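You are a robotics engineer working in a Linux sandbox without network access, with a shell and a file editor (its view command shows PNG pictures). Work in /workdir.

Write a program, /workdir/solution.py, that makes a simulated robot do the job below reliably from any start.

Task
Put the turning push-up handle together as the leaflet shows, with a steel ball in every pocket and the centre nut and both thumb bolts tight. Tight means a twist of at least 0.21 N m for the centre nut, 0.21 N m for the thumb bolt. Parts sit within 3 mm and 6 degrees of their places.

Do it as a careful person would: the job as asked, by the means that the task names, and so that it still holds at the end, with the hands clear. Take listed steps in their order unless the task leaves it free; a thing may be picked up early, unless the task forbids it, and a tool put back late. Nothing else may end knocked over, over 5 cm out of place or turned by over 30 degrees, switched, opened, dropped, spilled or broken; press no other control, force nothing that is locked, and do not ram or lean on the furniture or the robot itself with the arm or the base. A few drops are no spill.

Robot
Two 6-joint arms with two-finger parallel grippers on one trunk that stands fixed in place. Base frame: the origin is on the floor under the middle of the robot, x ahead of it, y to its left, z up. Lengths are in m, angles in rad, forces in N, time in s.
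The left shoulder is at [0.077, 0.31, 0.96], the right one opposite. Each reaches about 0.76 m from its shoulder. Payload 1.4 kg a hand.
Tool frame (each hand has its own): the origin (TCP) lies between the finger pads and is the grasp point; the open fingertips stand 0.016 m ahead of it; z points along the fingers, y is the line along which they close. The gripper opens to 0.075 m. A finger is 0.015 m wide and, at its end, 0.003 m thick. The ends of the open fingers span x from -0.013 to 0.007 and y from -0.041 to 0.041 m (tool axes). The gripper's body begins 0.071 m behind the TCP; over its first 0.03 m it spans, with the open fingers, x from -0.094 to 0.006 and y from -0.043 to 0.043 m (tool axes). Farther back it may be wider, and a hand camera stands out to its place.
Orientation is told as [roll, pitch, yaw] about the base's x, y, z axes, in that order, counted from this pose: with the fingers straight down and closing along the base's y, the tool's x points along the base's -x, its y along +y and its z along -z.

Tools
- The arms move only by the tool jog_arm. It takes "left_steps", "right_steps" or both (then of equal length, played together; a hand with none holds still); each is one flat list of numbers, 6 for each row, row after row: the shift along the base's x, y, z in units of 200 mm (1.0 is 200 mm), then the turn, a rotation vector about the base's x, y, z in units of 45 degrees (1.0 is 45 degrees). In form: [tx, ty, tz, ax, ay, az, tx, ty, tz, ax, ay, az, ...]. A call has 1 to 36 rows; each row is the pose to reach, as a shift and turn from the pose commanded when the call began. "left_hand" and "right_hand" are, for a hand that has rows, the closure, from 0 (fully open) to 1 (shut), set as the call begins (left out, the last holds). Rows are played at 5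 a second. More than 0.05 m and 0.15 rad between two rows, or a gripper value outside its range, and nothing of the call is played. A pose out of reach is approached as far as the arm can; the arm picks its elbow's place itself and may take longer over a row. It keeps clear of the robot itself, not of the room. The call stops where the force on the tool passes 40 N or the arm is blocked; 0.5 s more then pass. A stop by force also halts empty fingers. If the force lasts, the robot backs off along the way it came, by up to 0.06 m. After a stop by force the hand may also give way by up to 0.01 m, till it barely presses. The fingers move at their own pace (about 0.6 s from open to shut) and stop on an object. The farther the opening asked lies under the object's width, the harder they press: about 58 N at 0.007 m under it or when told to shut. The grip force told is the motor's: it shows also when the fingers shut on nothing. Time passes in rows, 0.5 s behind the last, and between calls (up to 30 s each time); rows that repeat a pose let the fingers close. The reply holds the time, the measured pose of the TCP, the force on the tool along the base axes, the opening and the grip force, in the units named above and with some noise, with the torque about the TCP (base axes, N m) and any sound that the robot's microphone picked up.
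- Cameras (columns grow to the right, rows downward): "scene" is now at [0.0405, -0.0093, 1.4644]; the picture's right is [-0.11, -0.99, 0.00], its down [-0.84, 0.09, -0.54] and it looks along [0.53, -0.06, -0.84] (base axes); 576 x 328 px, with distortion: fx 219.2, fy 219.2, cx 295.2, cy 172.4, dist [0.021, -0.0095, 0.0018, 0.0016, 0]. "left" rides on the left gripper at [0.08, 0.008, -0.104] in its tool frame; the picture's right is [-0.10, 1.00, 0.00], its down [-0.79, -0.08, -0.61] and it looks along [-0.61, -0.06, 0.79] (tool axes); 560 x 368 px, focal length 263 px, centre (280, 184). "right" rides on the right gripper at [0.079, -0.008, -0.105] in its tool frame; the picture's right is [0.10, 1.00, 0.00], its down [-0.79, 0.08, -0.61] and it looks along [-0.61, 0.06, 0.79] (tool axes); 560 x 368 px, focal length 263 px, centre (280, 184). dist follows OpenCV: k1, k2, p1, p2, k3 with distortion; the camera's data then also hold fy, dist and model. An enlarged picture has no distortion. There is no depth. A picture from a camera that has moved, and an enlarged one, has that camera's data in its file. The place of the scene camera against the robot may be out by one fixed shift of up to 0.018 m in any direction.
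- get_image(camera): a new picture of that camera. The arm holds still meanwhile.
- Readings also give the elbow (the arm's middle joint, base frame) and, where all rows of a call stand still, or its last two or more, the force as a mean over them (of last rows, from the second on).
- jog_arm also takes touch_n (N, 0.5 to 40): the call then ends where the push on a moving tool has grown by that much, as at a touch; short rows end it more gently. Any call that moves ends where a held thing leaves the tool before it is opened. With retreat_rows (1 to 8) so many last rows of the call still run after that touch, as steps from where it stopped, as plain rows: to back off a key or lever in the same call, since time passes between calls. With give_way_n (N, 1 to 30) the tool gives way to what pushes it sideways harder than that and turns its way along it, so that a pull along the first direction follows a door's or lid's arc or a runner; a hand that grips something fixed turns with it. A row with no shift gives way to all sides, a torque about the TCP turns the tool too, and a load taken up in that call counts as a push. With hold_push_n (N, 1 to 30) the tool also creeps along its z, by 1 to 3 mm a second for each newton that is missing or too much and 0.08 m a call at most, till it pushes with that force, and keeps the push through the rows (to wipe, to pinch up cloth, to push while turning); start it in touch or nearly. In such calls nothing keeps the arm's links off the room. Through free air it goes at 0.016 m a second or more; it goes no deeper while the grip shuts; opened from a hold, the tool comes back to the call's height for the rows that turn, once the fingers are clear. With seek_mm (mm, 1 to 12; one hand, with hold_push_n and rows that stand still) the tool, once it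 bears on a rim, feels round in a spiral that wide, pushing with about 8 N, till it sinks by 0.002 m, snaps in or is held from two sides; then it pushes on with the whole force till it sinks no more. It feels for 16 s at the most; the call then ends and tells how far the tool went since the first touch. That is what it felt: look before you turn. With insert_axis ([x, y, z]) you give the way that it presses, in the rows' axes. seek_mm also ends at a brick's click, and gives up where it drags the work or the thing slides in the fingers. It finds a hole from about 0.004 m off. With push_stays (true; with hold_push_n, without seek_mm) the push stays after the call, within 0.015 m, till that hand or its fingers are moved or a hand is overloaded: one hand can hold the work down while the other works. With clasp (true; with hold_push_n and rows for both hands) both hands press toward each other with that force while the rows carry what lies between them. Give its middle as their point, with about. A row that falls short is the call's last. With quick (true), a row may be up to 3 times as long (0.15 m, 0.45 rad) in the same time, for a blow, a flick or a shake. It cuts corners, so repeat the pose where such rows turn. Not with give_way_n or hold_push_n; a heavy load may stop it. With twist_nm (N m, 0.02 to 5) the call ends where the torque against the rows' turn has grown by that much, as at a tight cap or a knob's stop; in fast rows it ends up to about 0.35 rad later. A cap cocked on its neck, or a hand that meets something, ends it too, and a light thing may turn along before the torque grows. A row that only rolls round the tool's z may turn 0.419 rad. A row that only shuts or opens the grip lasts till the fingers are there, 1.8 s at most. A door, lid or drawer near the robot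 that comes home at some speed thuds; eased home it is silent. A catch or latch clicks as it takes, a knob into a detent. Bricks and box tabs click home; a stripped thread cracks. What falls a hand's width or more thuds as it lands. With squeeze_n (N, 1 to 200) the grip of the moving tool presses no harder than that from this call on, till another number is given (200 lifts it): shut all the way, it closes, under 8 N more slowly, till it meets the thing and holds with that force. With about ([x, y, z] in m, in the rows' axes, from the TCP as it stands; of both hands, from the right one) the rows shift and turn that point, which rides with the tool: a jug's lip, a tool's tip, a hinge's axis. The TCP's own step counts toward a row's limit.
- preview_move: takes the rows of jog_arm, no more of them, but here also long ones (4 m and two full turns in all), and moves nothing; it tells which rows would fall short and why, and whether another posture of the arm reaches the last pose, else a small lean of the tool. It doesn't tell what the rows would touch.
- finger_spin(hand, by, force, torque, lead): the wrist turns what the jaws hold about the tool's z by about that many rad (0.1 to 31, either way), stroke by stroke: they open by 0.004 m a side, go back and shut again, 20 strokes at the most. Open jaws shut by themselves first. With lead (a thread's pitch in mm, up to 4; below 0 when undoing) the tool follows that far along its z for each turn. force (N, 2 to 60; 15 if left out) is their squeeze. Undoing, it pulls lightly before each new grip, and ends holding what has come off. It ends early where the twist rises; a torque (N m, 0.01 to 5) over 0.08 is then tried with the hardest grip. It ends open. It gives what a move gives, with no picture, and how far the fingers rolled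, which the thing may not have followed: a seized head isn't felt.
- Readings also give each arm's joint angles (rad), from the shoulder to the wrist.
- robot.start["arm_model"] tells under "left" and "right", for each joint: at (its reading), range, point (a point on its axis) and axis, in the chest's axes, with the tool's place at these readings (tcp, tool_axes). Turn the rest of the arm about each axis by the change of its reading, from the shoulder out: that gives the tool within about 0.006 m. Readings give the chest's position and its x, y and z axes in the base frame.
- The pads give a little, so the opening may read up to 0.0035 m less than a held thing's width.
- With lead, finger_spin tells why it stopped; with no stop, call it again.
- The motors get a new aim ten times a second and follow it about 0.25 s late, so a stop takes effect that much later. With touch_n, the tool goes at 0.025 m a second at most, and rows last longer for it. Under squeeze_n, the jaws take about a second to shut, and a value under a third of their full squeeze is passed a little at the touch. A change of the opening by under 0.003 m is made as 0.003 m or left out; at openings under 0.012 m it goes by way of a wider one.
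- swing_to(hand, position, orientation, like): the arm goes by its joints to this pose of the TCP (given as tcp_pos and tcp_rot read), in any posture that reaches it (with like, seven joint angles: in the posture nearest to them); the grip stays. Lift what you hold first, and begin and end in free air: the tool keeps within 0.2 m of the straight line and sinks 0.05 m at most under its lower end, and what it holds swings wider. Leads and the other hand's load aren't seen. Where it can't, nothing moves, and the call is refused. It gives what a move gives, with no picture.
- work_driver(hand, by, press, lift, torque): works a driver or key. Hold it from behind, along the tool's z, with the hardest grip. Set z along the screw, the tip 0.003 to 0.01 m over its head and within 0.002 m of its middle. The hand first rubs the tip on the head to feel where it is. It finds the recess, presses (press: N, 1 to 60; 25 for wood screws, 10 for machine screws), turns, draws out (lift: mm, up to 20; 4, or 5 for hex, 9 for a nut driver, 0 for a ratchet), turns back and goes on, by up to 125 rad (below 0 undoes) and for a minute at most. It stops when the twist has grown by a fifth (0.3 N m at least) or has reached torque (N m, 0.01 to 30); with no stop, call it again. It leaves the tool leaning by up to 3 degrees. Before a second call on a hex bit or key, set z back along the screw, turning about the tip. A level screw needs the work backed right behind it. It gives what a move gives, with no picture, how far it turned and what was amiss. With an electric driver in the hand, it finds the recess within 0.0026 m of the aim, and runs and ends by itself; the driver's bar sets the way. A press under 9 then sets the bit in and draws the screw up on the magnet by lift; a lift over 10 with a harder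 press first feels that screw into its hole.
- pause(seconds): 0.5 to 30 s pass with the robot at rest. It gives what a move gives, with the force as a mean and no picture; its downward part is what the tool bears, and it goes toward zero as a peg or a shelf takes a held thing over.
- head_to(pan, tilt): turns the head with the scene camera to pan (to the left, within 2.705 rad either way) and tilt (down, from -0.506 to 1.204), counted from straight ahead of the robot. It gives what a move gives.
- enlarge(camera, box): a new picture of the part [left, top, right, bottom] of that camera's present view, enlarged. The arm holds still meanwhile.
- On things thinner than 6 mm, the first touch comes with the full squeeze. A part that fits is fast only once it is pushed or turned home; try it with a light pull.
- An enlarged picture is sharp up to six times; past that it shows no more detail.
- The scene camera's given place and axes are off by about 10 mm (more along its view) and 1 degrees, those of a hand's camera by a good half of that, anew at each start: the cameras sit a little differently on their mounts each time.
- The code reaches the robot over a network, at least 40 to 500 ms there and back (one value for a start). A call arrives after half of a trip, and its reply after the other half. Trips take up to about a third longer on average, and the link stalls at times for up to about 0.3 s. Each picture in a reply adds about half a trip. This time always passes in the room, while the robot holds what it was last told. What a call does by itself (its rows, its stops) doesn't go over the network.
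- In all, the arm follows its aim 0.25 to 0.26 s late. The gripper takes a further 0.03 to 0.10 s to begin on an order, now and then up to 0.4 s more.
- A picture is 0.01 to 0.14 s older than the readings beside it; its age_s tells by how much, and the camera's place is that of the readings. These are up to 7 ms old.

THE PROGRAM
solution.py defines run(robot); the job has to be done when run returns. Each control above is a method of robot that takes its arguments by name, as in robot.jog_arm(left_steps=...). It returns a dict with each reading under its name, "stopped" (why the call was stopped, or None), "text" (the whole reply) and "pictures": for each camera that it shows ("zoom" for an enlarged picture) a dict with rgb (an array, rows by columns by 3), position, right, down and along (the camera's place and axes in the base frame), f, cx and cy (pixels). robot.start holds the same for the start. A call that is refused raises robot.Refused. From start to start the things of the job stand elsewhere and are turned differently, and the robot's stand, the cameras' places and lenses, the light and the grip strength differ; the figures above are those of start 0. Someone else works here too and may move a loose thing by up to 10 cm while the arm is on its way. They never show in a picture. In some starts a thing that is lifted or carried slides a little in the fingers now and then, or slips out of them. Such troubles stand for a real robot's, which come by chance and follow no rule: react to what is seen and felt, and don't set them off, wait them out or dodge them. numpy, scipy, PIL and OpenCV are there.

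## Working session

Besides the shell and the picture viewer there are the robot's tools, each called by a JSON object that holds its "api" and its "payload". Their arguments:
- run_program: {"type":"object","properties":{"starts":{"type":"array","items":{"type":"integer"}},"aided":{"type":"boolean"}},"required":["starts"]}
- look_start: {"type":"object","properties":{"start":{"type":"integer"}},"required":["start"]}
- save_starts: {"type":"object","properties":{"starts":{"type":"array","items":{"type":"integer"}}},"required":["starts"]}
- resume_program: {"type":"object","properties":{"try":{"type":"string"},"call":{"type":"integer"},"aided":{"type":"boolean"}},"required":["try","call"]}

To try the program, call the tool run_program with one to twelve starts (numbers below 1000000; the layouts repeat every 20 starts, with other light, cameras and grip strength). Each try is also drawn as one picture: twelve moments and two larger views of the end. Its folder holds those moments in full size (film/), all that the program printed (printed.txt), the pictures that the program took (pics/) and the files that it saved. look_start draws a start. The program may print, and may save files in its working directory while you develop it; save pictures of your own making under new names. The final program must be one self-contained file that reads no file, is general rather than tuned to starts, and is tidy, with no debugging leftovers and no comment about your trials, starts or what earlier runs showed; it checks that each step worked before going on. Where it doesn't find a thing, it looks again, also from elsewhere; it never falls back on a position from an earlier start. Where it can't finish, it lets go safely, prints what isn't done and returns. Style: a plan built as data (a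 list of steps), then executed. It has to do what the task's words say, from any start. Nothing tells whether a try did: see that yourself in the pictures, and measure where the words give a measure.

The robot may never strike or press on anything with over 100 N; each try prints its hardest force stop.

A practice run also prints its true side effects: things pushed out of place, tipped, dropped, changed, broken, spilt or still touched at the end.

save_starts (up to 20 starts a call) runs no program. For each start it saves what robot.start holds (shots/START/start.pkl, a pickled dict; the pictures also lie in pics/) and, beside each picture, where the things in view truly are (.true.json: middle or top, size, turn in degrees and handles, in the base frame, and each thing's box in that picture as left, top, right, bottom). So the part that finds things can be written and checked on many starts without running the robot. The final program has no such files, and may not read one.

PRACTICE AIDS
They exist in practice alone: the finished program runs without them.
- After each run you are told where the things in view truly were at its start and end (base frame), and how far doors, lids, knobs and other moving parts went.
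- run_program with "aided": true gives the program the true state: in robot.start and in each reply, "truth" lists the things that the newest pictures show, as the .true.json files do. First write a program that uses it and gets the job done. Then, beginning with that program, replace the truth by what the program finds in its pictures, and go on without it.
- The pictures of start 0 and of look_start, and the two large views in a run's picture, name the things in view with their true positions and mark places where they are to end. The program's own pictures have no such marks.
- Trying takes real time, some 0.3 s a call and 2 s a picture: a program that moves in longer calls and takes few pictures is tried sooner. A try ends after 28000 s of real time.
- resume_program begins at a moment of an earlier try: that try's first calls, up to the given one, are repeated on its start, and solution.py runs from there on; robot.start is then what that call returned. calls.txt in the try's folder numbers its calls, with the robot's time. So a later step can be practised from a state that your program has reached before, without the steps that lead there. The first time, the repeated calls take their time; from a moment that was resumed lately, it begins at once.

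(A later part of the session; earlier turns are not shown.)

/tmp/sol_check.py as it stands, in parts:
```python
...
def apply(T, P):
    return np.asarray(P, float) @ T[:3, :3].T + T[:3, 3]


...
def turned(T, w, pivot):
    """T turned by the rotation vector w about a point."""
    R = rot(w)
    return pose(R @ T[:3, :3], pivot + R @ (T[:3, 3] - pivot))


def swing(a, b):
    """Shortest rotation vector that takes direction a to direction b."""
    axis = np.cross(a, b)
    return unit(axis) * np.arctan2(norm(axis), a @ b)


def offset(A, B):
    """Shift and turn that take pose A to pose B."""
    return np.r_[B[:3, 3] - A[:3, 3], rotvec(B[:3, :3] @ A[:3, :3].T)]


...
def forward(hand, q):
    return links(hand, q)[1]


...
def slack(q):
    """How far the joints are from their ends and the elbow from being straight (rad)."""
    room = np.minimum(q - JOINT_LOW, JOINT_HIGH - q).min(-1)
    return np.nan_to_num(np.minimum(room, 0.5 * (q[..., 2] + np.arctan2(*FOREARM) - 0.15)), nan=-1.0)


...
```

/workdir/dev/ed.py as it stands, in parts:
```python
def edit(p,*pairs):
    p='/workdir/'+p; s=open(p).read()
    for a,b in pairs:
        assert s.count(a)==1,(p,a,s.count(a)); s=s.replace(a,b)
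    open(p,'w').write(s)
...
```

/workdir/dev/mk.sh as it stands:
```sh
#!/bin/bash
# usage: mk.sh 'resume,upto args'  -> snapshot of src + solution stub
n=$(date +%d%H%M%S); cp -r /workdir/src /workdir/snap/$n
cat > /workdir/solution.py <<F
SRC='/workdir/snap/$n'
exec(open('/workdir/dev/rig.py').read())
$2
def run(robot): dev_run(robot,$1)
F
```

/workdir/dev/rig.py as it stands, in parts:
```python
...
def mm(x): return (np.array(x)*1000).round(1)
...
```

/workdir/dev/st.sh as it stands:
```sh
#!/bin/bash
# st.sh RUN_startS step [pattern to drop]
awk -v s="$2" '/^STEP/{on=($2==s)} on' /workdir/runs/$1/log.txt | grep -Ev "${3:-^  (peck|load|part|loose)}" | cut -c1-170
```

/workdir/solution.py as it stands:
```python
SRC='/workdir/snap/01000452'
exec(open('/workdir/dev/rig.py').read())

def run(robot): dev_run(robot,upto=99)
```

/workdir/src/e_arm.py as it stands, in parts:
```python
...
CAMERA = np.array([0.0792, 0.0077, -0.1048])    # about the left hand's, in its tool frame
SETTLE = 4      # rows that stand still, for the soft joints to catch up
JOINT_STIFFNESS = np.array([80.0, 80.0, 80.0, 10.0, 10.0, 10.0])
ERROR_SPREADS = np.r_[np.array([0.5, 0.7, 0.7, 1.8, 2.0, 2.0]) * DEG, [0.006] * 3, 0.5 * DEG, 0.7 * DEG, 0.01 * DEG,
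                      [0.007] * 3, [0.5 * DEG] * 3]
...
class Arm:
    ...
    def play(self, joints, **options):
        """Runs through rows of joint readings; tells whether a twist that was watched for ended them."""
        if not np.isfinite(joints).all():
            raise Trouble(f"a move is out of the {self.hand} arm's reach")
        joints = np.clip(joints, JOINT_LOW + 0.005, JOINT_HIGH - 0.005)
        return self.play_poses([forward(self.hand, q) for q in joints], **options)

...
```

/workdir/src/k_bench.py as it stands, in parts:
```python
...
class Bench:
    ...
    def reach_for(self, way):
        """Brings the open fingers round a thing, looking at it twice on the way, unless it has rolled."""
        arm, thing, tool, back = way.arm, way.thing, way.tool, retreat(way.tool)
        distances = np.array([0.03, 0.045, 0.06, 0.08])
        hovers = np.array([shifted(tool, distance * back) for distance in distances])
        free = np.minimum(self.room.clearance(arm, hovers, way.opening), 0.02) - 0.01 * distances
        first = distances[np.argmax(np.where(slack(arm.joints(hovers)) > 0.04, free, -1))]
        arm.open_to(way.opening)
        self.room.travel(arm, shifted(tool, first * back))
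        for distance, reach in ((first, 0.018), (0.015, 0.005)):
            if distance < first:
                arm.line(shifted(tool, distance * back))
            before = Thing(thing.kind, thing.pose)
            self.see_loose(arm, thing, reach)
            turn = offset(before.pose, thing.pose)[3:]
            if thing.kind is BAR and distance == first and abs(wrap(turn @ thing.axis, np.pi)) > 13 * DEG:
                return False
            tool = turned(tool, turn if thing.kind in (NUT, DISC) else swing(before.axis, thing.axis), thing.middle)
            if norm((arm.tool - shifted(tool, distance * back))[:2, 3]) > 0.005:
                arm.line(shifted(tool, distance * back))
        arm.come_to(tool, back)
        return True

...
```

```bash
cd /workdir && bash dev/st.sh 060_start301 17 '^  (peck|load|part|loose)' | cut -c1-170 | head -70; sed -n 140,300p src/l_steps.py
```

```text
STEP 17 put the bar on the uprights @call 633 t=1589
 take bar [ 0.655 -0.186  0.756] right cost 3.37 [41, 41] [32.5 46.5] 0
  LOOK bar at [-4.3 -3.3 32.4] err fwd/side/up [-1.8 -0.4  0.1] sight 65 tilt 1.1
  pair 0.6 266 [-1.3 -2.   0.  -0.2 -0.  15.9]
  bar [-3.  -2.5  5.2] 0.1
  pair 0.73 244 [  0.4  -1.2   0.7  -0.3  -0.3 -21.4]
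  bar [ 1.1 -0.4  4.3] 0.1
  pair 0.71 259 [-0.   0.2 -0.1 -0.9  1.   2.1]
  bar [1.7 0.7 2.2] 3.4
  pair 0.66 264 [ 0.5  0.2  0.1 -0.1  0.1 -8.2]
  bar [-2.8 -1.8  4.6] 0.1
  pair 0.73 239 [-0.1  0.1 -0.1 -0.3 -0.  -0.9]
  bar [-0.4 -1.5  4.6] 0.0
put the bar on the uprights: the bar doesn't go onto the uprights
  survey base [0.474 0.02  0.752] weak {} missing [] built 12
 take bar [ 0.652 -0.184  0.756] right cost 2.39 [24, 18] [30. 41.] 0
 take bar [0.33  0.05  0.756] left cost 0.7 [10, 10] [32.5 46.5] 0
  LOOK bar at [-5.  -1.8 33.3] err fwd/side/up [0.6 0.5 0. ] sight 20 tilt 0.4
  pair 0.63 200 [-0.8 -2.   1.   0.6 -0.  -5.2]
  bar [-2.4 -0.6 -1. ] 0.3
  CHECK bar 0.97 1.1
  TRUTH base[0,0,27] bush[0,0,25] disc[0,-1,41] bar[-1,-1,108] upright[-48,-29,75] upright[46,27,75] nut[0,0,46]
    base = bench.handle["base"]

    def at(height):
        return shifted(base.pose, height * EZ)

    targets = alike(DISC, at(DISC_SEAT))
    prices = np.tile([foresight(bench, T) for T in targets[:18]], 2)
    note("  prices", prices[:18].round(1))  # DEV
    arm = bench.fetch(DISC, targets, 0.05, prices - prices.min())
    hover(bench, arm, lambda: at(STUD_TOP), 0.016, base)
    feel_in(bench, arm, lambda: at(STUD_STEP), 0.0019, base)
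    arm.press(arm.tool, 3.0, arm.held[:3, 3])
    place = standing(base.pose[:2, 3], heading(arm.held[:3, 0]), arm.held[2, 3])
    arm.relax()
    bench.let_go(arm, place, name)


def press_disc(bench):
    """Pushes the disc home with a fingertip on each side of the stud."""
    base, disc = bench.handle["base"], bench.handle["disc"]
    gap = 0.026
    for force in (22, 28, 32):
        middle, under = disc.pose[:3, 3] + 0.011 * EZ, [base, bench.handle["bush"]]
        stance = best_stance(bench.room, bench.arms, middle, 0, gap, under, (0,))
        if not stance:
            raise Trouble("the disc's middle is out of reach")
        arm, yaw = stance.arm, stance.yaws[0]

        def top():
            return apply(disc.pose, 0.008 * EZ)

        def tool(height):
            return stance.tool(yaw, top() + (height + 0.006 * np.sin(stance.pitch)) * EZ, 0)

        bench.park(arm)
        arm.open_to(gap)
        bench.room.travel(arm, tool(0.035))
        bench.see_handle(arm, disc)
        arm.come_to(tool(0.003))
        for share in np.linspace(0.15, 1, 7):
            level = shifted(tool(0), (arm.tool - tool(0))[2, 3] * EZ)
            arm.press(level, share * force, top(), 3)
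            note("  press", round(share * force), mm(offset(tool(0), arm.tool)), arm.force)  # DEV
        arm.relax()
        arm.back_off(0.035)
        bench.see_handle(arm, disc)
        found = bench.measure(arm, base)
        height = (disc.pose - found.pose)[2, 3]
        note("  disc height", mm(height))  # DEV
        base.pose = shifted(disc.pose @ inv(pose(disc.pose[:3, :3])) @ pose(base.pose[:3, :3]), -DISC_SEAT * EZ)
        if found.quality > base.kind.clear and height < DISC_SEAT + 0.0025:
            return
    raise Trouble("the disc doesn't go home")


def start_nut(bench, name):
    base, disc = bench.handle["base"], bench.handle["disc"]

    def at(height):
        return shifted(base.pose, height * EZ)

    arm = bench.fetch(NUT, alike(NUT, at(STUD_TOP - 0.008)), 0.04)
    hover(bench, arm, lambda: at(STUD_TOP), 0.022, disc)
    feel_in(bench, arm, lambda: at(STUD_TOP), 0.0045, disc)
    lower(arm, bench.tool_for(arm, at(STUD_TOP - 0.008)))
    place = standing(base.pose[:2, 3], heading(arm.held[:3, 0]), at(STUD_TOP - 0.008)[2, 3])
    arm.relax()
    bench.let_go(arm, place, name)


UPRIGHT_WAY = [  # rows, then tilt (degrees), shift inward, height, push inward and push down at their end
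    (0, 9, -0.003, 0.004, 0, 0), (6, 9, -0.003, -0.001, 0, 0.7), (12, 9, 0.001, -0.002, 1.0, 1.5),
    (14, 0, 0, -0.005, 0.3, 2.0), (8, 0, 0, -0.0085, 0, 3.0), (4, 0, 0, -0.0085, 0, 0.5)]


def fit_upright(bench, name):
    """Sets the upright's foot tilted into the socket's mouth, draws it against the rim and rights it."""
    disc = bench.handle["disc"]

    def at(height):
        return disc.pose @ pose(p=(name[1] * SOCKET_X, 0, height))

    arm = bench.fetch(UPRIGHT, alike(UPRIGHT, at(SOCKET_FLOOR)), 0.045)
    for attempt in range(4):
        hover(bench, arm, lambda: at(SOCKET_TOP), 0.022, disc)
        level, mouth = bench.tool_for(arm, at(SOCKET_TOP)), at(SOCKET_TOP)[:3, 3]
        inward = rz((0, 0, 0.5, -0.5)[attempt]) @ unit((shoulder(arm.hand) - mouth) * (1, 1, 0))

        def tilted(angle, along, height):
            return shifted(turned(level, angle * DEG * np.cross(EZ, inward), mouth), along * inward + height * EZ)

        arm.line(tilted(9, -0.003, 0.016), 0.005)
        arm.come_to(tilted(*UPRIGHT_WAY[0][1:4]))
        keys = np.vstack([np.linspace(a[1:], b[1:], b[0] + 1)[1:] for a, b in zip(UPRIGHT_WAY, UPRIGHT_WAY[1:])])
        lag = arm.lag()
        arm.play([arm.bearing(tilted(*key[:3]), key[3] * inward - key[4] * EZ, mouth) + lag for key in keys])
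        note("  foot", mm((arm.held - at(SOCKET_FLOOR))[:3, 3]), round(tilt(arm.held) / DEG, 1))  # DEV
        if (arm.held - at(SOCKET_FLOOR))[2, 3] < 0.003:
            bench.let_go(arm, at(SOCKET_FLOOR), name)
            return
        arm.relax()
        arm.back_off(0.025)
    raise Trouble("the upright doesn't go into its socket")


UPRIGHT_PAIR = Shape().join(UPRIGHT.shape, (SOCKET_X, 0, 0)).join(UPRIGHT.shape, (-SOCKET_X, 0, 0))


def see_uprights(bench, arm, over):
    """Measures the uprights from both sides of the held bar, whose tool pose over them is `over`."""
    disc, uprights = bench.handle["disc"], [bench.handle["upright", side] for side in (1, -1)]
    points, views = np.vstack([apply(part.pose, skin(UPRIGHT)) for part in uprights]), []
    across = unit(over[:3, 1] * (1, 1, 0))
    for aside in (0.033, -0.033):
        poses = np.array([shifted(over, share * aside * across + 0.005 * EZ) for share in (1, 0.7, 0.4, 0)])
        free = bench.room.clearance(arm, poses, arm.gap, load=arm.load, grip=arm.grip) > 0.006
        arm.line(poses[np.argmax(free & (slack(arm.joints(poses)) > 0.04) | (np.arange(4) == 3))])
        views.append(arm.view(points, 0.01))
    pair = Thing(Kind("uprights", UPRIGHT_PAIR, [], 0.03, 0.07, 2), shifted(disc.pose, SOCKET_FLOOR * EZ))
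    prior, screens = belief((0.003, 0.003, 0.002), (0.003, 0.003, 0.02)), bench.room.screens(pair, uprights)
    found = best_fit(views, UPRIGHT_PAIR, pair.pose, prior, screens, enough=0.75)
    note("  pair", round(found.quality, 2), found.count, mm(offset(pair.pose, found.pose)))  # DEV
    if found.quality < 0.4:
        raise Trouble("the uprights aren't where they were")
    bench.move_handle(disc, shifted(found.pose, -SOCKET_FLOOR * EZ))
    arm.line(over)


def fit_bar(bench, name):
    """Feels one end of the bar onto its spigot, and then, if it hasn't followed, swings the other end onto its own."""
    disc = bench.handle["disc"]

    def at(height):
        T = shifted(disc.pose, (BAR_SEAT - DISC_SEAT + height) * EZ)
        return min(alike(BAR, T), key=lambda other: norm(offset(other, arm.way.target)[3:]))

    def slope():
        return abs(arm.held[2, 0])

    arm = bench.fetch(BAR, alike(BAR, shifted(disc.pose, (BAR_SEAT - DISC_SEAT) * EZ)), 0.04)
    spigot = SPIGOT_TOP - SHOULDER
    hover(bench, arm, lambda: at(0), 0.032, disc)
    for along in (0, 0, 0.002, -0.002, 0):
        see_uprights(bench, arm, bench.tool_for(arm, at(0.03)))
        arm.come_to(bench.tool_for(arm, at(0.012)))
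        arm.open_to(0, 5, squeeze_n=6)
        bench.see_load(arm)
        touch = at(spigot) @ pose(p=(along, 0, 0))
        level, middle = bench.tool_for(arm, touch), touch[:3, 3]
        feeler = Feeler(arm, level, middle)
        for sunk in feeler.pecks(24):
            note("  peck a", mm(feeler.landing()))  # DEV
            if abs(sunk) > 0.0008:
                bench.see_load(arm)
                if slope() > 1.8 * DEG or sunk > 0.0035:
                    break
                feeler.expect(shifted(feeler.level, -sunk * EZ), middle)
        if slope() > 1.8 * DEG:
            low, high = sorted((apply(arm.held, (side * SOCKET_X, 0, 0)) for side in (1, -1)), key=lambda end: end[2])
            feeler.expect(shifted(feeler.level, feeler.landing()), high)
            for sunk in feeler.pecks(25, low, 0.003):
```

```bash
cd /workdir && python - <<'E'
exec(open('/workdir/dev/ed.py').read())
edit('src/e_arm.py',
("SETTLE = 4      # rows that stand still, for the soft joints to catch up\n",
 "SETTLE = 4      # rows that stand still, for the soft joints to catch up\nSTRAIGHTEST = 0.18 - np.arctan2(*FOREARM)   # the elbow's least angle; a straighter arm doesn't follow its aim\n"),
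("""        joints = np.clip(joints, JOINT_LOW + 0.005, JOINT_HIGH - 0.005)
""",
"""        joints = joints + np.outer(np.maximum(STRAIGHTEST - np.array(joints)[:, 2], 0), (0, -0.5, 1, -0.5, 0, 0))
        joints = np.clip(joints, JOINT_LOW + 0.005, JOINT_HIGH - 0.005)
"""))
edit('src/k_bench.py',
("""            tool = turned(tool, turn if thing.kind in (NUT, DISC) else swing(before.axis, thing.axis), thing.middle)
""",
"""            turn = turn if thing.kind in (NUT, DISC) else swing(before.axis, thing.axis)
            tool = turned(tool, turn, thing.middle)
            unpitched = turned(tool, -(turn @ tool[:3, 1]) * tool[:3, 1], apply(tool, 0.012 * EZ))
            tool = max(tool, unpitched, key=lambda T: min(slack(arm.joints(T)), 0.1))
"""))
E
python - <<'E'
exec(open('/workdir/dev/rig.py').read())
q=np.array([-.39,1.5,-np.arctan2(*FOREARM)+.02,-1.2,-.2,-.4])
joints=[q]
j=joints + np.outer(np.maximum(STRAIGHTEST - np.array(joints)[:, 2], 0), (0, -0.5, 1, -0.5, 0, 0))
print(mm(offset(forward('left',q),forward('left',j[0]))), slack(j))
E
sed -n 300,390p src/l_steps.py; cat src/m_plan.py src/k_turn.py
```

```text
[-2.   0.8  0.8 -0.  -0.  -0. ] [0.015]
            for sunk in feeler.pecks(25, low, 0.003):
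                note("  peck b", mm(feeler.landing()))  # DEV
                if sunk > 0.0018:
                    break
        arm.press(arm.tool, 4.0, middle)
        bench.see_load(arm)
        note("  bar", mm((arm.held - at(0))[:3, 3]), round(slope() / DEG, 1))  # DEV
        if slope() < 1.2 * DEG and (arm.held - at(0))[2, 3] < 0.002:
            arm.relax()
            bench.let_go(arm, shifted(disc.pose, (BAR_SEAT - DISC_SEAT) * EZ), name, 0.014)
            return
        arm.play([arm.joints(shifted(level, height * EZ), True) + feeler.lag for height in np.linspace(-0.003, 0.008, 6)])
        arm.open_to(0, 3, squeeze_n=SQUEEZE[BAR])
        arm.back_off(0.017)
        bench.see_load(arm)
    raise Trouble("the bar doesn't go onto the uprights")


def start_bolt(bench, name):
    """Feeds a bolt's tip into the upright's bore and lets the bolt slide down to the thread."""
    bar = bench.handle["bar"]

    def at(height):
        return bar.pose @ pose(p=(name[1] * SOCKET_X, 0, height))

    mouth, home = SPIGOT_TOP - SHOULDER - BAR_HALF, BAR_HALF - BOLT_SHANK + 0.004
    arm = bench.fetch(BOLT, alike(BOLT, at(-0.022)), 0.05)
    hover(bench, arm, lambda: at(BAR_HALF), 0.02, bar)
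    feel_in(bench, arm, lambda: at(mouth), 0.0045, bar)
    lower(arm, bench.tool_for(arm, at(-0.02)))
    arm.relax()
    bench.let_go(arm, at(home), name, 0.017, unit(0.5 * EZ - arm.tool[:3, 2] * (1, 1, 0)))


def shift_bar(bench, side):
    """Takes the bar by its middle and pushes it, within the play of its fits, away from the bolt on one side.
    That bolt's head would else come down on the end of the bar's grip and bind there."""
    bar, gap, depth = bench.handle["bar"], 0.048, 0.006
    stance = best_stance(bench.room, bench.arms, bar.middle, depth, gap, [], (0,), bar.axis)
    if not stance:
        return
    arm = stance.arm
    note(" shift", arm.hand, round(stance.cost, 2), round(stance.pitch / DEG))  # DEV
    bench.park(arm)
    arm.open_to(gap)
    bench.room.travel(arm, stance.tool(stance.yaws[0], bar.middle + 0.04 * EZ, depth))
    bench.see_handle(arm, bar)
    arm.come_to(stance.tool(stance.yaws[0], bar.middle, depth))
    arm.open_to(0, 6, squeeze_n=20)
    arm.come_to(shifted(arm.tool, -0.003 * side * bar.axis), side * bar.axis, (0.0,))
    arm.open_to(gap, 4)
    arm.back_off(0.04)


def run_down(bench, name):
    """Turns a knob down its thread till it is half a turn short of bearing; returns the turner that stands over it.
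    A knob that binds on the way is loosened and tried again."""
    for _ in range(3):
        turner = Turner(bench, name)
        if turner.turn_to(turner.thread.turns - 0.5):
            return turner
        turner.wrench(13, TIGHT, -1)
        turner.leave()
        if turner.knob.kind is BOLT:
            shift_bar(bench, name[1])
    raise Trouble(f"the {turner.knob.kind.name} binds")


def screw_in(bench, name):
    run_down(bench, name).leave()


def tighten(bench, name):
    """Turns a knob down its whole thread, and tightens it with the hardest grip.
    Short of the thread's end it may only be rubbing on something, so there it gets more twist."""
    turner = run_down(bench, name)
    for press in (8, 8, 8, 13, 13, 18, 23):
        while not turner.stroke() and bench.turns[name] < turner.thread.turns + 2:
            pass
        goal = TIGHT if bench.turns[name] > turner.thread.turns - 0.15 else 1.4 * TIGHT
        if turner.wrench(press, goal) > goal:
            turner.leave()
            return
    raise Trouble(f"the {turner.knob.kind.name} doesn't get tight")
# ---------------------------------------------------------------- the plan

@dataclass
class Step:
    what: str
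    action: callable
    fills: object = None    # the place in the handle that the step fills


PLAN = [
    Step("find the parts", Bench.survey),
    Step("calibrate the arms", calibrate_arms),
    Step("bring far parts nearer", bring_nearer),
    *(Step(f"put a ball into pocket {k + 1}", fit_ball, ("ball", k)) for k in range(len(POCKETS))),
    Step("see that every pocket holds a ball", count_balls),
    Step("put the bush on the stud", fit_bush, "bush"),
    Step("put the disc on the bush", fit_disc, "disc"),
    Step("press the disc home", press_disc),
    Step("put the nut on the stud", start_nut, "nut"),
    Step("tighten the nut", functools.partial(tighten, name="nut")),
    Step("put the first upright into its socket", fit_upright, ("upright", 1)),
    Step("put the second upright into its socket", fit_upright, ("upright", -1)),
    Step("put the bar on the uprights", fit_bar, "bar"),
    Step("put the first bolt in", start_bolt, ("bolt", 1)),
    Step("put the second bolt in", start_bolt, ("bolt", -1)),
    Step("shift the bar clear of the first bolt's head", functools.partial(shift_bar, side=1)),
    Step("run the first bolt down", functools.partial(screw_in, name=("bolt", 1))),
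    Step("shift the bar clear of the second bolt's head", functools.partial(shift_bar, side=-1)),
    Step("run the second bolt down", functools.partial(screw_in, name=("bolt", -1))),
    Step("tighten the first bolt", functools.partial(tighten, name=("bolt", 1))),
    Step("tighten the second bolt", functools.partial(tighten, name=("bolt", -1))),
    Step("take the hands away", Bench.park),
]
TRIES = 7


def carry_out(bench, step):
    """Does a step and checks it. After any trouble the hands let go, everything is looked at anew, and it begins again."""
    for attempt in range(TRIES):
        try:
            if attempt:
                bench.make_safe()
                bench.survey()
            if step.fills is None:
                step.action(bench)
            elif step.fills not in bench.handle:
                step.action(bench, step.fills)
            if bench.unchecked:
                bench.confirm()
            return True
        except Exception as trouble:
            print(f"{step.what}: {trouble}")
            if not isinstance(trouble, Trouble): print("CRASH", traceback.format_exc()[-700:])  # DEV
    return False


def run(robot):
    bench = Bench(robot)
    for index, step in enumerate(PLAN):
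        if not carry_out(bench, step):
            print("Not done: " + "; ".join(left.what for left in PLAN[index:]))
            try:
                bench.make_safe()
            except Exception as trouble:
                print(f"while letting go: {trouble}")
            return
    print("The handle is put together.")
# ---------------------------------------------------------------- turning the nut and the bolts

LIGHT_GRIP = 20
TIGHT = 0.34    # the twist that is worked to, well over what is asked, for the joints' friction shows in it


class Turner:
    """A hand that stands over a knob and turns it stroke by stroke; the bench keeps count of the turns.
    On a bolt the strokes are short, so that the fingers stay at the bar's sides and don't brush its grip."""
    GAP = 0.042

    def __init__(self, bench, name):
        self.bench, self.name, self.knob = bench, name, bench.handle[name]
        self.thread = KNOBS[self.knob.kind]
        spans, across = ((60,), bench.handle["bar"].axis) if self.knob.kind is BOLT else ((120, 60), None)
        self.stance = best_stance(bench.room, bench.arms, self.point, self.thread.depth, self.GAP, [self.knob],
                                  spans, across)
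        if not self.stance:
            raise Trouble(f"the {self.knob.kind.name} is out of reach")
        self.arm, self.yaws, self.friction, self.grips = self.stance.arm, self.stance.yaws, [0.05], 0
        note(" stance", self.arm.hand, round(self.stance.cost, 2), round(self.stance.pitch / DEG), (self.yaws[[0, -1]] / DEG).round(), across is None or round(wrap(self.yaws.mean() - heading(across), np.pi) / DEG))  # DEV
        bench.park(self.arm)
        self.arm.open_to(self.GAP)
        bench.room.travel(self.arm, self.at(self.yaws[0], 0.025))
        self.look()
        self.arm.come_to(self.at(self.yaws[0], 0.006))

    @property
    def point(self):
        return apply(self.knob.pose, self.thread.height * EZ)

    def at(self, yaw, rise=0.0):
        return self.stance.tool(yaw, self.point + rise * EZ, self.thread.depth)

    def look(self):
        seen = self.bench.see_handle(self.arm, self.knob).pose
        self.knob.pose = standing(seen[:2, 3], heading(seen[:3, 0]), seen[2, 3])

    def twist(self):
        return (self.arm.torque + np.cross(self.arm.tool[:3, 3] - self.point, self.arm.force))[2]

    def grip(self, squeeze, yaw):
        """Turns the open fingers round the knob, a little higher up, and closes them on it; returns the tool's pose."""
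        turn = offset(self.at(yaw), self.arm.goal)[5]
        self.arm.follow([self.at(yaw + left, 0.005) for left in np.linspace(turn, 0, int(abs(turn) / 0.12) + 2)])
        if self.grips % 2 == 0 or squeeze > LIGHT_GRIP:
            self.look()
        self.grips += 1
        self.arm.come_to(self.at(yaw), stops=(0.0,))
        self.arm.open_to(0, 4, squeeze_n=squeeze)
        if abs(self.arm.gap - 0.029) > 0.005:
            raise Trouble(f"the fingers missed the {self.knob.kind.name}")
        return self.arm.tool

    def release(self, start, play=0.0):
        """Counts the turn since the tool had the pose `start`, less what went into play, and opens the fingers."""
        turn = -offset(start, self.arm.tool)[5] - play
        note("  stroke", self.grips, round(turn / DEG), mm(offset(turned(start, -(turn + play) * EZ, self.point), self.arm.tool)[:3]), round(self.twist(), 2), self.arm.gap)  # DEV
        self.bench.turns[self.name] += turn / (2 * np.pi)
        sunk = self.thread.lead * turn / (2 * np.pi)
        self.knob.pose = shifted(turned(self.knob.pose, -turn * EZ, self.point), -sunk * EZ)
        self.arm.open_to(self.GAP, 2)

    def stroke(self):
        """Turns the knob by a stroke of the wrist, with a light grip; tells whether it bears."""
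        start, lag = self.grip(LIGHT_GRIP, self.yaws[0]), self.arm.lag()
        rows = [self.arm.bearing(self.at(yaw), -1.5 * EZ, self.point) + lag for yaw in self.yaws[1:]]
        bears = self.arm.play(rows, twist_nm=0.18)
        turn = offset(start, self.arm.tool)[5]
        bears = bears or norm((turned(start, turn * EZ, self.point) - self.arm.tool)[:2, 3]) > 0.006
        self.friction += [] if bears else [self.twist()]
        self.release(start, min(-turn, 10 * DEG) * bears)
        return bears

    def turn_to(self, turns):
        """Runs the knob down the free part of its thread to about this count of turns; tells whether it got there."""
        stalls = 0
        while stalls < 2 and (before := self.bench.turns[self.name]) < turns - 0.08:
            stalled = self.stroke() and self.bench.turns[self.name] < before + 0.07
            stalls = stalls + 1 if stalled else 0
        return stalls < 2

    def wrench(self, press, goal, sense=1):
        """Turns the knob on (or back) in small steps with the hardest grip; returns the twist reached. Turning on ends
        where the twist doesn't rise. The hand presses down and pushes against the turn, so that the handle stays put."""
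        arm, start, twists = self.arm, self.grip(200, self.yaws[::sense][0]), [0.0] * 3
        point, friction, reached = self.point, np.median(self.friction), 0.0
        lever = (point - self.bench.handle["base"].middle) * (1, 1, 0)
        counter = 0.8 * np.cross(EZ, lever) / (lever @ lever + 0.01 ** 2)
        for k, turn in enumerate(np.arange(0, 60, 2.5) * DEG):
            force = (press + 12 * reached) * min(1, (k + 1) / 2) * -EZ + sense * reached * counter
            arm.play([arm.bearing(turned(start, -sense * turn * EZ, point), force, point, -sense * reached)] * 3)
            twists.append(sense * self.twist() - friction)
            note("   wrench", k, round(twists[-1], 2), round(offset(start, arm.tool)[5] / DEG, 1), mm(offset(turned(start, -sense * turn * EZ, point), arm.tool)[:3]), arm.force)  # DEV
            reached = max(np.mean(twists[-3:]), 0)
            level = k > 7 and reached < 0.04 or k > 11 and reached < np.mean(twists[-10:-7]) + 0.01
            if reached > goal or level and sense > 0:
                break
        arm.relax()
        self.release(start)
        return reached

    def leave(self):
        """Lifts the hand and sees how the turning has left the handle."""
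        self.arm.back_off(0.03)
        try:
            self.bench.see_handle(self.arm, self.bench.handle["disc" if self.knob.kind is NUT else "bar"])
        except Trouble:
            self.bench.survey()
```

```bash
cd /workdir && bash dev/mk.sh 'upto=3'
```

```text
(no output)
```

{"api": "run_program", "payload": {"starts": [208,308,328,348,368,388], "aided": true}}

```text
start 208: the program ran to its end; ended at 217 s after 92 calls; force stops 0; side effects: none; picture: runs/061_start208/film.png
truly, at the start (base frame, m): handle base middle [0.53, 0.125, 0.767], turned -90.0 degrees; steel ball middle [0.571, 0.405, 0.748], turned -169.0 degrees; steel ball middle [0.42, 0.083, 0.748], turned -82.0 degrees; steel ball middle [0.385, 0.246, 0.748], turned 41.0 degrees; steel ball middle [0.521, 0.423, 0.748], turned -170.0 degrees; steel ball middle [0.477, 0.542, 0.748], turned -57.0 degrees; bronze bush middle [0.394, 0.164, 0.753], turned 142.0 degrees; turning disc middle [0.408, -0.085, 0.753], turned -76.0 degrees; grip bar middle [0.691, -0.225, 0.756], turned -125.0 degrees; upright middle [0.362, 0.441, 0.77], turned 114.0 degrees; upright middle [0.445, 0.418, 0.77], turned 177.0 degrees; centre nut middle [0.464, 0.474, 0.748], turned 172.0 degrees; thumb bolt middle [0.529, -0.165, 0.749], turned 139.0 degrees; thumb bolt middle [0.712, -0.019, 0.749], turned -126.0 degrees; yellow plug middle [0.405, -0.461, 0.747], turned 1.0 degrees; green plug middle [0.477, -0.491, 0.747], turned 1.0 degrees
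truly, at the end (base frame, m): handle base middle [0.53, 0.125, 0.767], turned -90.0 degrees; steel ball middle [0.571, 0.405, 0.748], turned -169.0 degrees; steel ball middle [0.42, 0.083, 0.748], turned -82.0 degrees; steel ball middle [0.385, 0.246, 0.748], turned 41.0 degrees; steel ball middle [0.521, 0.423, 0.748], turned -170.0 degrees; steel ball middle [0.477, 0.542, 0.748], turned -57.0 degrees; bronze bush middle [0.394, 0.164, 0.753], turned 142.0 degrees; turning disc middle [0.408, -0.085, 0.753], turned -76.0 degrees; grip bar middle [0.691, -0.225, 0.756], turned -125.0 degrees; upright middle [0.362, 0.441, 0.77], turned 114.0 degrees; upright middle [0.445, 0.418, 0.77], turned 177.0 degrees; centre nut middle [0.464, 0.474, 0.748], turned 172.0 degrees; thumb bolt middle [0.529, -0.165, 0.749], turned 139.0 degrees; thumb bolt middle [0.445, -0.238, 0.749], turned -135.0 degrees; yellow plug middle [0.405, -0.461, 0.747], turned 1.0 degrees; green plug middle [0.477, -0.491, 0.747], turned 1.0 degrees
['DONE @call 92 t=240']

start 308: the program ran to its end; ended at 44 s after 107 calls; force stops 0; side effects: none; picture: runs/061_start308/film.png
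truly, at the start (base frame, m): handle base middle [0.53, 0.125, 0.767], turned -90.0 degrees; steel ball middle [0.571, 0.405, 0.748], turned -169.0 degrees; steel ball middle [0.42, 0.083, 0.748], turned -82.0 degrees; steel ball middle [0.385, 0.246, 0.748], turned 41.0 degrees; steel ball middle [0.521, 0.423, 0.748], turned -170.0 degrees; steel ball middle [0.477, 0.542, 0.748], turned -57.0 degrees; bronze bush middle [0.394, 0.164, 0.753], turned 142.0 degrees; turning disc middle [0.408, -0.085, 0.753], turned -76.0 degrees; grip bar middle [0.691, -0.225, 0.756], turned -125.0 degrees; upright middle [0.362, 0.441, 0.77], turned 114.0 degrees; upright middle [0.445, 0.418, 0.77], turned 177.0 degrees; centre nut middle [0.464, 0.474, 0.748], turned 172.0 degrees; thumb bolt middle [0.529, -0.165, 0.749], turned 139.0 degrees; thumb bolt middle [0.712, -0.019, 0.749], turned -126.0 degrees; pencil middle [0.42, 0.85, 0.964], turned -100.0 degrees; top accessory chest drawer middle [0.465, 0.97, 0.863], slid to 0.0 (shut 0.0, open 0.375)
truly, at the end (base frame, m): handle base middle [0.53, 0.125, 0.767], turned -90.0 degrees; steel ball middle [0.385, 0.246, 0.748], turned 41.0 degrees; steel ball middle [0.477, 0.542, 0.748], turned -57.0 degrees; bronze bush middle [0.394, 0.164, 0.753], turned 142.0 degrees; turning disc middle [0.408, -0.085, 0.753], turned -76.0 degrees; grip bar middle [0.691, -0.225, 0.756], turned -125.0 degrees; upright middle [0.362, 0.441, 0.77], turned 114.0 degrees; upright middle [0.445, 0.418, 0.77], turned 177.0 degrees; centre nut middle [0.464, 0.474, 0.748], turned 172.0 degrees; thumb bolt middle [0.529, -0.165, 0.749], turned 139.0 degrees; thumb bolt middle [0.712, -0.019, 0.749], turned -126.0 degrees; yellow plug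 middle [0.405, -0.461, 0.747], turned 1.0 degrees; green plug middle [0.477, -0.491, 0.747], turned 1.0 degrees
truly, parts that move: top accessory chest drawer slides from 0 (shut) to 375 (open) mm: 0 at the start, 0 to 0 on the way, 0 at the end
["find the parts: the handle's base isn't in view", "find the parts: the handle's base isn't in view", "find the parts: the handle's base isn't in view", 'FAILED 0 find the parts']

start 328: the program ran to its end; ended at 214 s after 95 calls; force stops 0; side effects: none; picture: runs/061_start328/film.png
truly, at the start (base frame, m): handle base middle [0.53, 0.125, 0.767], turned -90.0 degrees; steel ball middle [0.571, 0.405, 0.748], turned -169.0 degrees; steel ball middle [0.42, 0.083, 0.748], turned -82.0 degrees; steel ball middle [0.385, 0.246, 0.748], turned 41.0 degrees; steel ball middle [0.521, 0.423, 0.748], turned -170.0 degrees; steel ball middle [0.477, 0.542, 0.748], turned -57.0 degrees; bronze bush middle [0.394, 0.164, 0.753], turned 142.0 degrees; turning disc middle [0.408, -0.085, 0.753], turned -76.0 degrees; grip bar middle [0.691, -0.225, 0.756], turned -125.0 degrees; upright middle [0.362, 0.441, 0.77], turned 114.0 degrees; upright middle [0.445, 0.418, 0.77], turned 177.0 degrees; centre nut middle [0.464, 0.474, 0.748], turned 172.0 degrees; thumb bolt middle [0.529, -0.165, 0.749], turned 139.0 degrees; thumb bolt middle [0.712, -0.019, 0.749], turned -126.0 degrees; yellow plug middle [0.405, -0.461, 0.747], turned 1.0 degrees; green plug middle [0.477, -0.491, 0.747], turned 1.0 degrees
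truly, at the end (base frame, m): handle base middle [0.53, 0.125, 0.767], turned -90.0 degrees; steel ball middle [0.571, 0.405, 0.748], turned -169.0 degrees; steel ball middle [0.42, 0.083, 0.748], turned -82.0 degrees; steel ball middle [0.385, 0.246, 0.748], turned 41.0 degrees; steel ball middle [0.521, 0.423, 0.748], turned -170.0 degrees; steel ball middle [0.477, 0.542, 0.748], turned -57.0 degrees; bronze bush middle [0.394, 0.164, 0.753], turned 142.0 degrees; turning disc middle [0.408, -0.085, 0.753], turned -76.0 degrees; grip bar middle [0.691, -0.225, 0.756], turned -125.0 degrees; upright middle [0.362, 0.441, 0.77], turned 114.0 degrees; upright middle [0.445, 0.418, 0.77], turned 177.0 degrees; centre nut middle [0.464, 0.474, 0.748], turned 172.0 degrees; thumb bolt middle [0.529, -0.165, 0.749], turned 139.0 degrees; thumb bolt middle [0.45, -0.24, 0.749], turned -110.0 degrees; yellow plug middle [0.405, -0.461, 0.747], turned 1.0 degrees; green plug middle [0.477, -0.491, 0.747], turned 1.0 degrees
['DONE @call 95 t=236']

start 348: the program ran to its end; ended at 195 s after 96 calls; force stops 0; side effects: none; picture: runs/061_start348/film.png
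truly, at the start (base frame, m): handle base middle [0.53, 0.125, 0.767], turned -90.0 degrees; steel ball middle [0.385, 0.246, 0.748], turned 41.0 degrees; steel ball middle [0.477, 0.542, 0.748], turned -57.0 degrees; bronze bush middle [0.394, 0.164, 0.753], turned 142.0 degrees; turning disc middle [0.408, -0.085, 0.753], turned -76.0 degrees; grip bar middle [0.691, -0.225, 0.756], turned -125.0 degrees; upright middle [0.362, 0.441, 0.77], turned 114.0 degrees; upright middle [0.445, 0.418, 0.77], turned 177.0 degrees; centre nut middle [0.464, 0.474, 0.748], turned 172.0 degrees; thumb bolt middle [0.529, -0.165, 0.749], turned 139.0 degrees; thumb bolt middle [0.712, -0.019, 0.749], turned -126.0 degrees; yellow plug middle [0.405, -0.461, 0.747], turned 1.0 degrees; green plug middle [0.477, -0.491, 0.747], turned 1.0 degrees; pencil middle [0.42, 0.85, 0.964], turned -100.0 degrees; blue plug middle [0.513, -0.611, 0.747], turned 1.0 degrees; top accessory chest drawer middle [0.465, 0.97, 0.863], slid to 0.0 (shut 0.0, open 0.375)
truly, at the end (base frame, m): handle base middle [0.53, 0.125, 0.767], turned -90.0 degrees; steel ball middle [0.385, 0.246, 0.748], turned 41.0 degrees; steel ball middle [0.477, 0.542, 0.748], turned -57.0 degrees; bronze bush middle [0.394, 0.164, 0.753], turned 142.0 degrees; turning disc middle [0.408, -0.085, 0.753], turned -76.0 degrees; grip bar middle [0.691, -0.225, 0.756], turned -125.0 degrees; upright middle [0.362, 0.441, 0.77], turned 114.0 degrees; centre nut middle [0.464, 0.474, 0.748], turned 172.0 degrees; thumb bolt middle [0.529, -0.165, 0.749], turned 139.0 degrees; thumb bolt middle [0.558, 0.352, 0.749], turned -72.0 degrees; leaflet middle [0.722, 0.402, 0.882], turned -90.0 degrees; yellow plug middle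 [0.405, -0.461, 0.747], turned 1.0 degrees; green plug middle [0.477, -0.491, 0.747], turned 1.0 degrees; blue plug middle [0.513, -0.611, 0.747], turned 1.0 degrees
truly, parts that move: top accessory chest drawer slides from 0 (shut) to 375 (open) mm: 0 at the start, 0 to 0 on the way, 0 at the end
['DONE @call 96 t=240']

start 368: the program ran to its end; ended at 190 s after 95 calls; force stops 0; side effects: none; picture: runs/061_start368/film.png
truly, at the start (base frame, m): handle base middle [0.53, 0.125, 0.767], turned -90.0 degrees; steel ball middle [0.571, 0.405, 0.748], turned -169.0 degrees; steel ball middle [0.42, 0.083, 0.748], turned -82.0 degrees; steel ball middle [0.385, 0.246, 0.748], turned 41.0 degrees; steel ball middle [0.521, 0.423, 0.748], turned -170.0 degrees; steel ball middle [0.477, 0.542, 0.748], turned -57.0 degrees; bronze bush middle [0.394, 0.164, 0.753], turned 142.0 degrees; turning disc middle [0.408, -0.085, 0.753], turned -76.0 degrees; grip bar middle [0.691, -0.225, 0.756], turned -125.0 degrees; upright middle [0.362, 0.441, 0.77], turned 114.0 degrees; upright middle [0.445, 0.418, 0.77], turned 177.0 degrees; centre nut middle [0.464, 0.474, 0.748], turned 172.0 degrees; thumb bolt middle [0.529, -0.165, 0.749], turned 139.0 degrees; thumb bolt middle [0.712, -0.019, 0.749], turned -126.0 degrees; yellow plug middle [0.405, -0.461, 0.747], turned 1.0 degrees; green plug middle [0.477, -0.491, 0.747], turned 1.0 degrees
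truly, at the end (base frame, m): handle base middle [0.53, 0.125, 0.767], turned -90.0 degrees; steel ball middle [0.571, 0.405, 0.748], turned -169.0 degrees; steel ball middle [0.42, 0.083, 0.748], turned -82.0 degrees; steel ball middle [0.385, 0.246, 0.748], turned 41.0 degrees; steel ball middle [0.521, 0.423, 0.748], turned -170.0 degrees; steel ball middle [0.477, 0.542, 0.748], turned -57.0 degrees; bronze bush middle [0.394, 0.164, 0.753], turned 142.0 degrees; turning disc middle [0.408, -0.085, 0.753], turned -76.0 degrees; grip bar middle [0.691, -0.225, 0.756], turned -125.0 degrees; upright middle [0.362, 0.441, 0.77], turned 114.0 degrees; upright middle [0.445, 0.418, 0.77], turned 177.0 degrees; centre nut middle [0.464, 0.474, 0.748], turned 172.0 degrees; thumb bolt middle [0.529, -0.165, 0.749], turned 139.0 degrees; thumb bolt middle [0.449, -0.261, 0.749], turned -133.0 degrees; yellow plug middle [0.405, -0.461, 0.747], turned 1.0 degrees; green plug middle [0.477, -0.491, 0.747], turned 1.0 degrees
['DONE @call 95 t=221']

start 388: the program ran to its end; ended at 182 s after 94 calls; force stops 0; side effects: none; picture: runs/061_start388/film.png
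truly, at the start (base frame, m): handle base middle [0.53, 0.125, 0.767], turned -90.0 degrees; steel ball middle [0.571, 0.405, 0.748], turned -169.0 degrees; steel ball middle [0.42, 0.083, 0.748], turned -82.0 degrees; steel ball middle [0.385, 0.246, 0.748], turned 41.0 degrees; steel ball middle [0.521, 0.423, 0.748], turned -170.0 degrees; steel ball middle [0.477, 0.542, 0.748], turned -57.0 degrees; steel ball middle [0.55, 0.284, 0.748], turned -178.0 degrees; bronze bush middle [0.394, 0.164, 0.753], turned 142.0 degrees; turning disc middle [0.408, -0.085, 0.753], turned -76.0 degrees; grip bar middle [0.691, -0.225, 0.756], turned -125.0 degrees; upright middle [0.362, 0.441, 0.77], turned 114.0 degrees; upright middle [0.445, 0.418, 0.77], turned 177.0 degrees; centre nut middle [0.464, 0.474, 0.748], turned 172.0 degrees; thumb bolt middle [0.529, -0.165, 0.749], turned 139.0 degrees; thumb bolt middle [0.712, -0.019, 0.749], turned -126.0 degrees; pencil middle [0.42, 0.85, 0.964], turned -100.0 degrees
truly, at the end (base frame, m): handle base middle [0.53, 0.125, 0.767], turned -90.0 degrees; steel ball middle [0.571, 0.405, 0.748], turned -169.0 degrees; steel ball middle [0.42, 0.083, 0.748], turned -82.0 degrees; steel ball middle [0.385, 0.246, 0.748], turned 41.0 degrees; steel ball middle [0.521, 0.423, 0.748], turned -170.0 degrees; steel ball middle [0.477, 0.542, 0.748], turned -57.0 degrees; bronze bush middle [0.394, 0.164, 0.753], turned 142.0 degrees; turning disc middle [0.408, -0.085, 0.753], turned -76.0 degrees; grip bar middle [0.691, -0.225, 0.756], turned -125.0 degrees; upright middle [0.362, 0.441, 0.77], turned 114.0 degrees; upright middle [0.445, 0.418, 0.77], turned 177.0 degrees; centre nut middle [0.464, 0.474, 0.748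], turned 172.0 degrees; thumb bolt middle [0.529, -0.165, 0.749], turned 139.0 degrees; thumb bolt middle [0.445, -0.229, 0.749], turned -127.0 degrees; yellow plug middle [0.405, -0.461, 0.747], turned 1.0 degrees; green plug middle [0.477, -0.491, 0.747], turned 1.0 degrees
['DONE @call 94 t=228']
```

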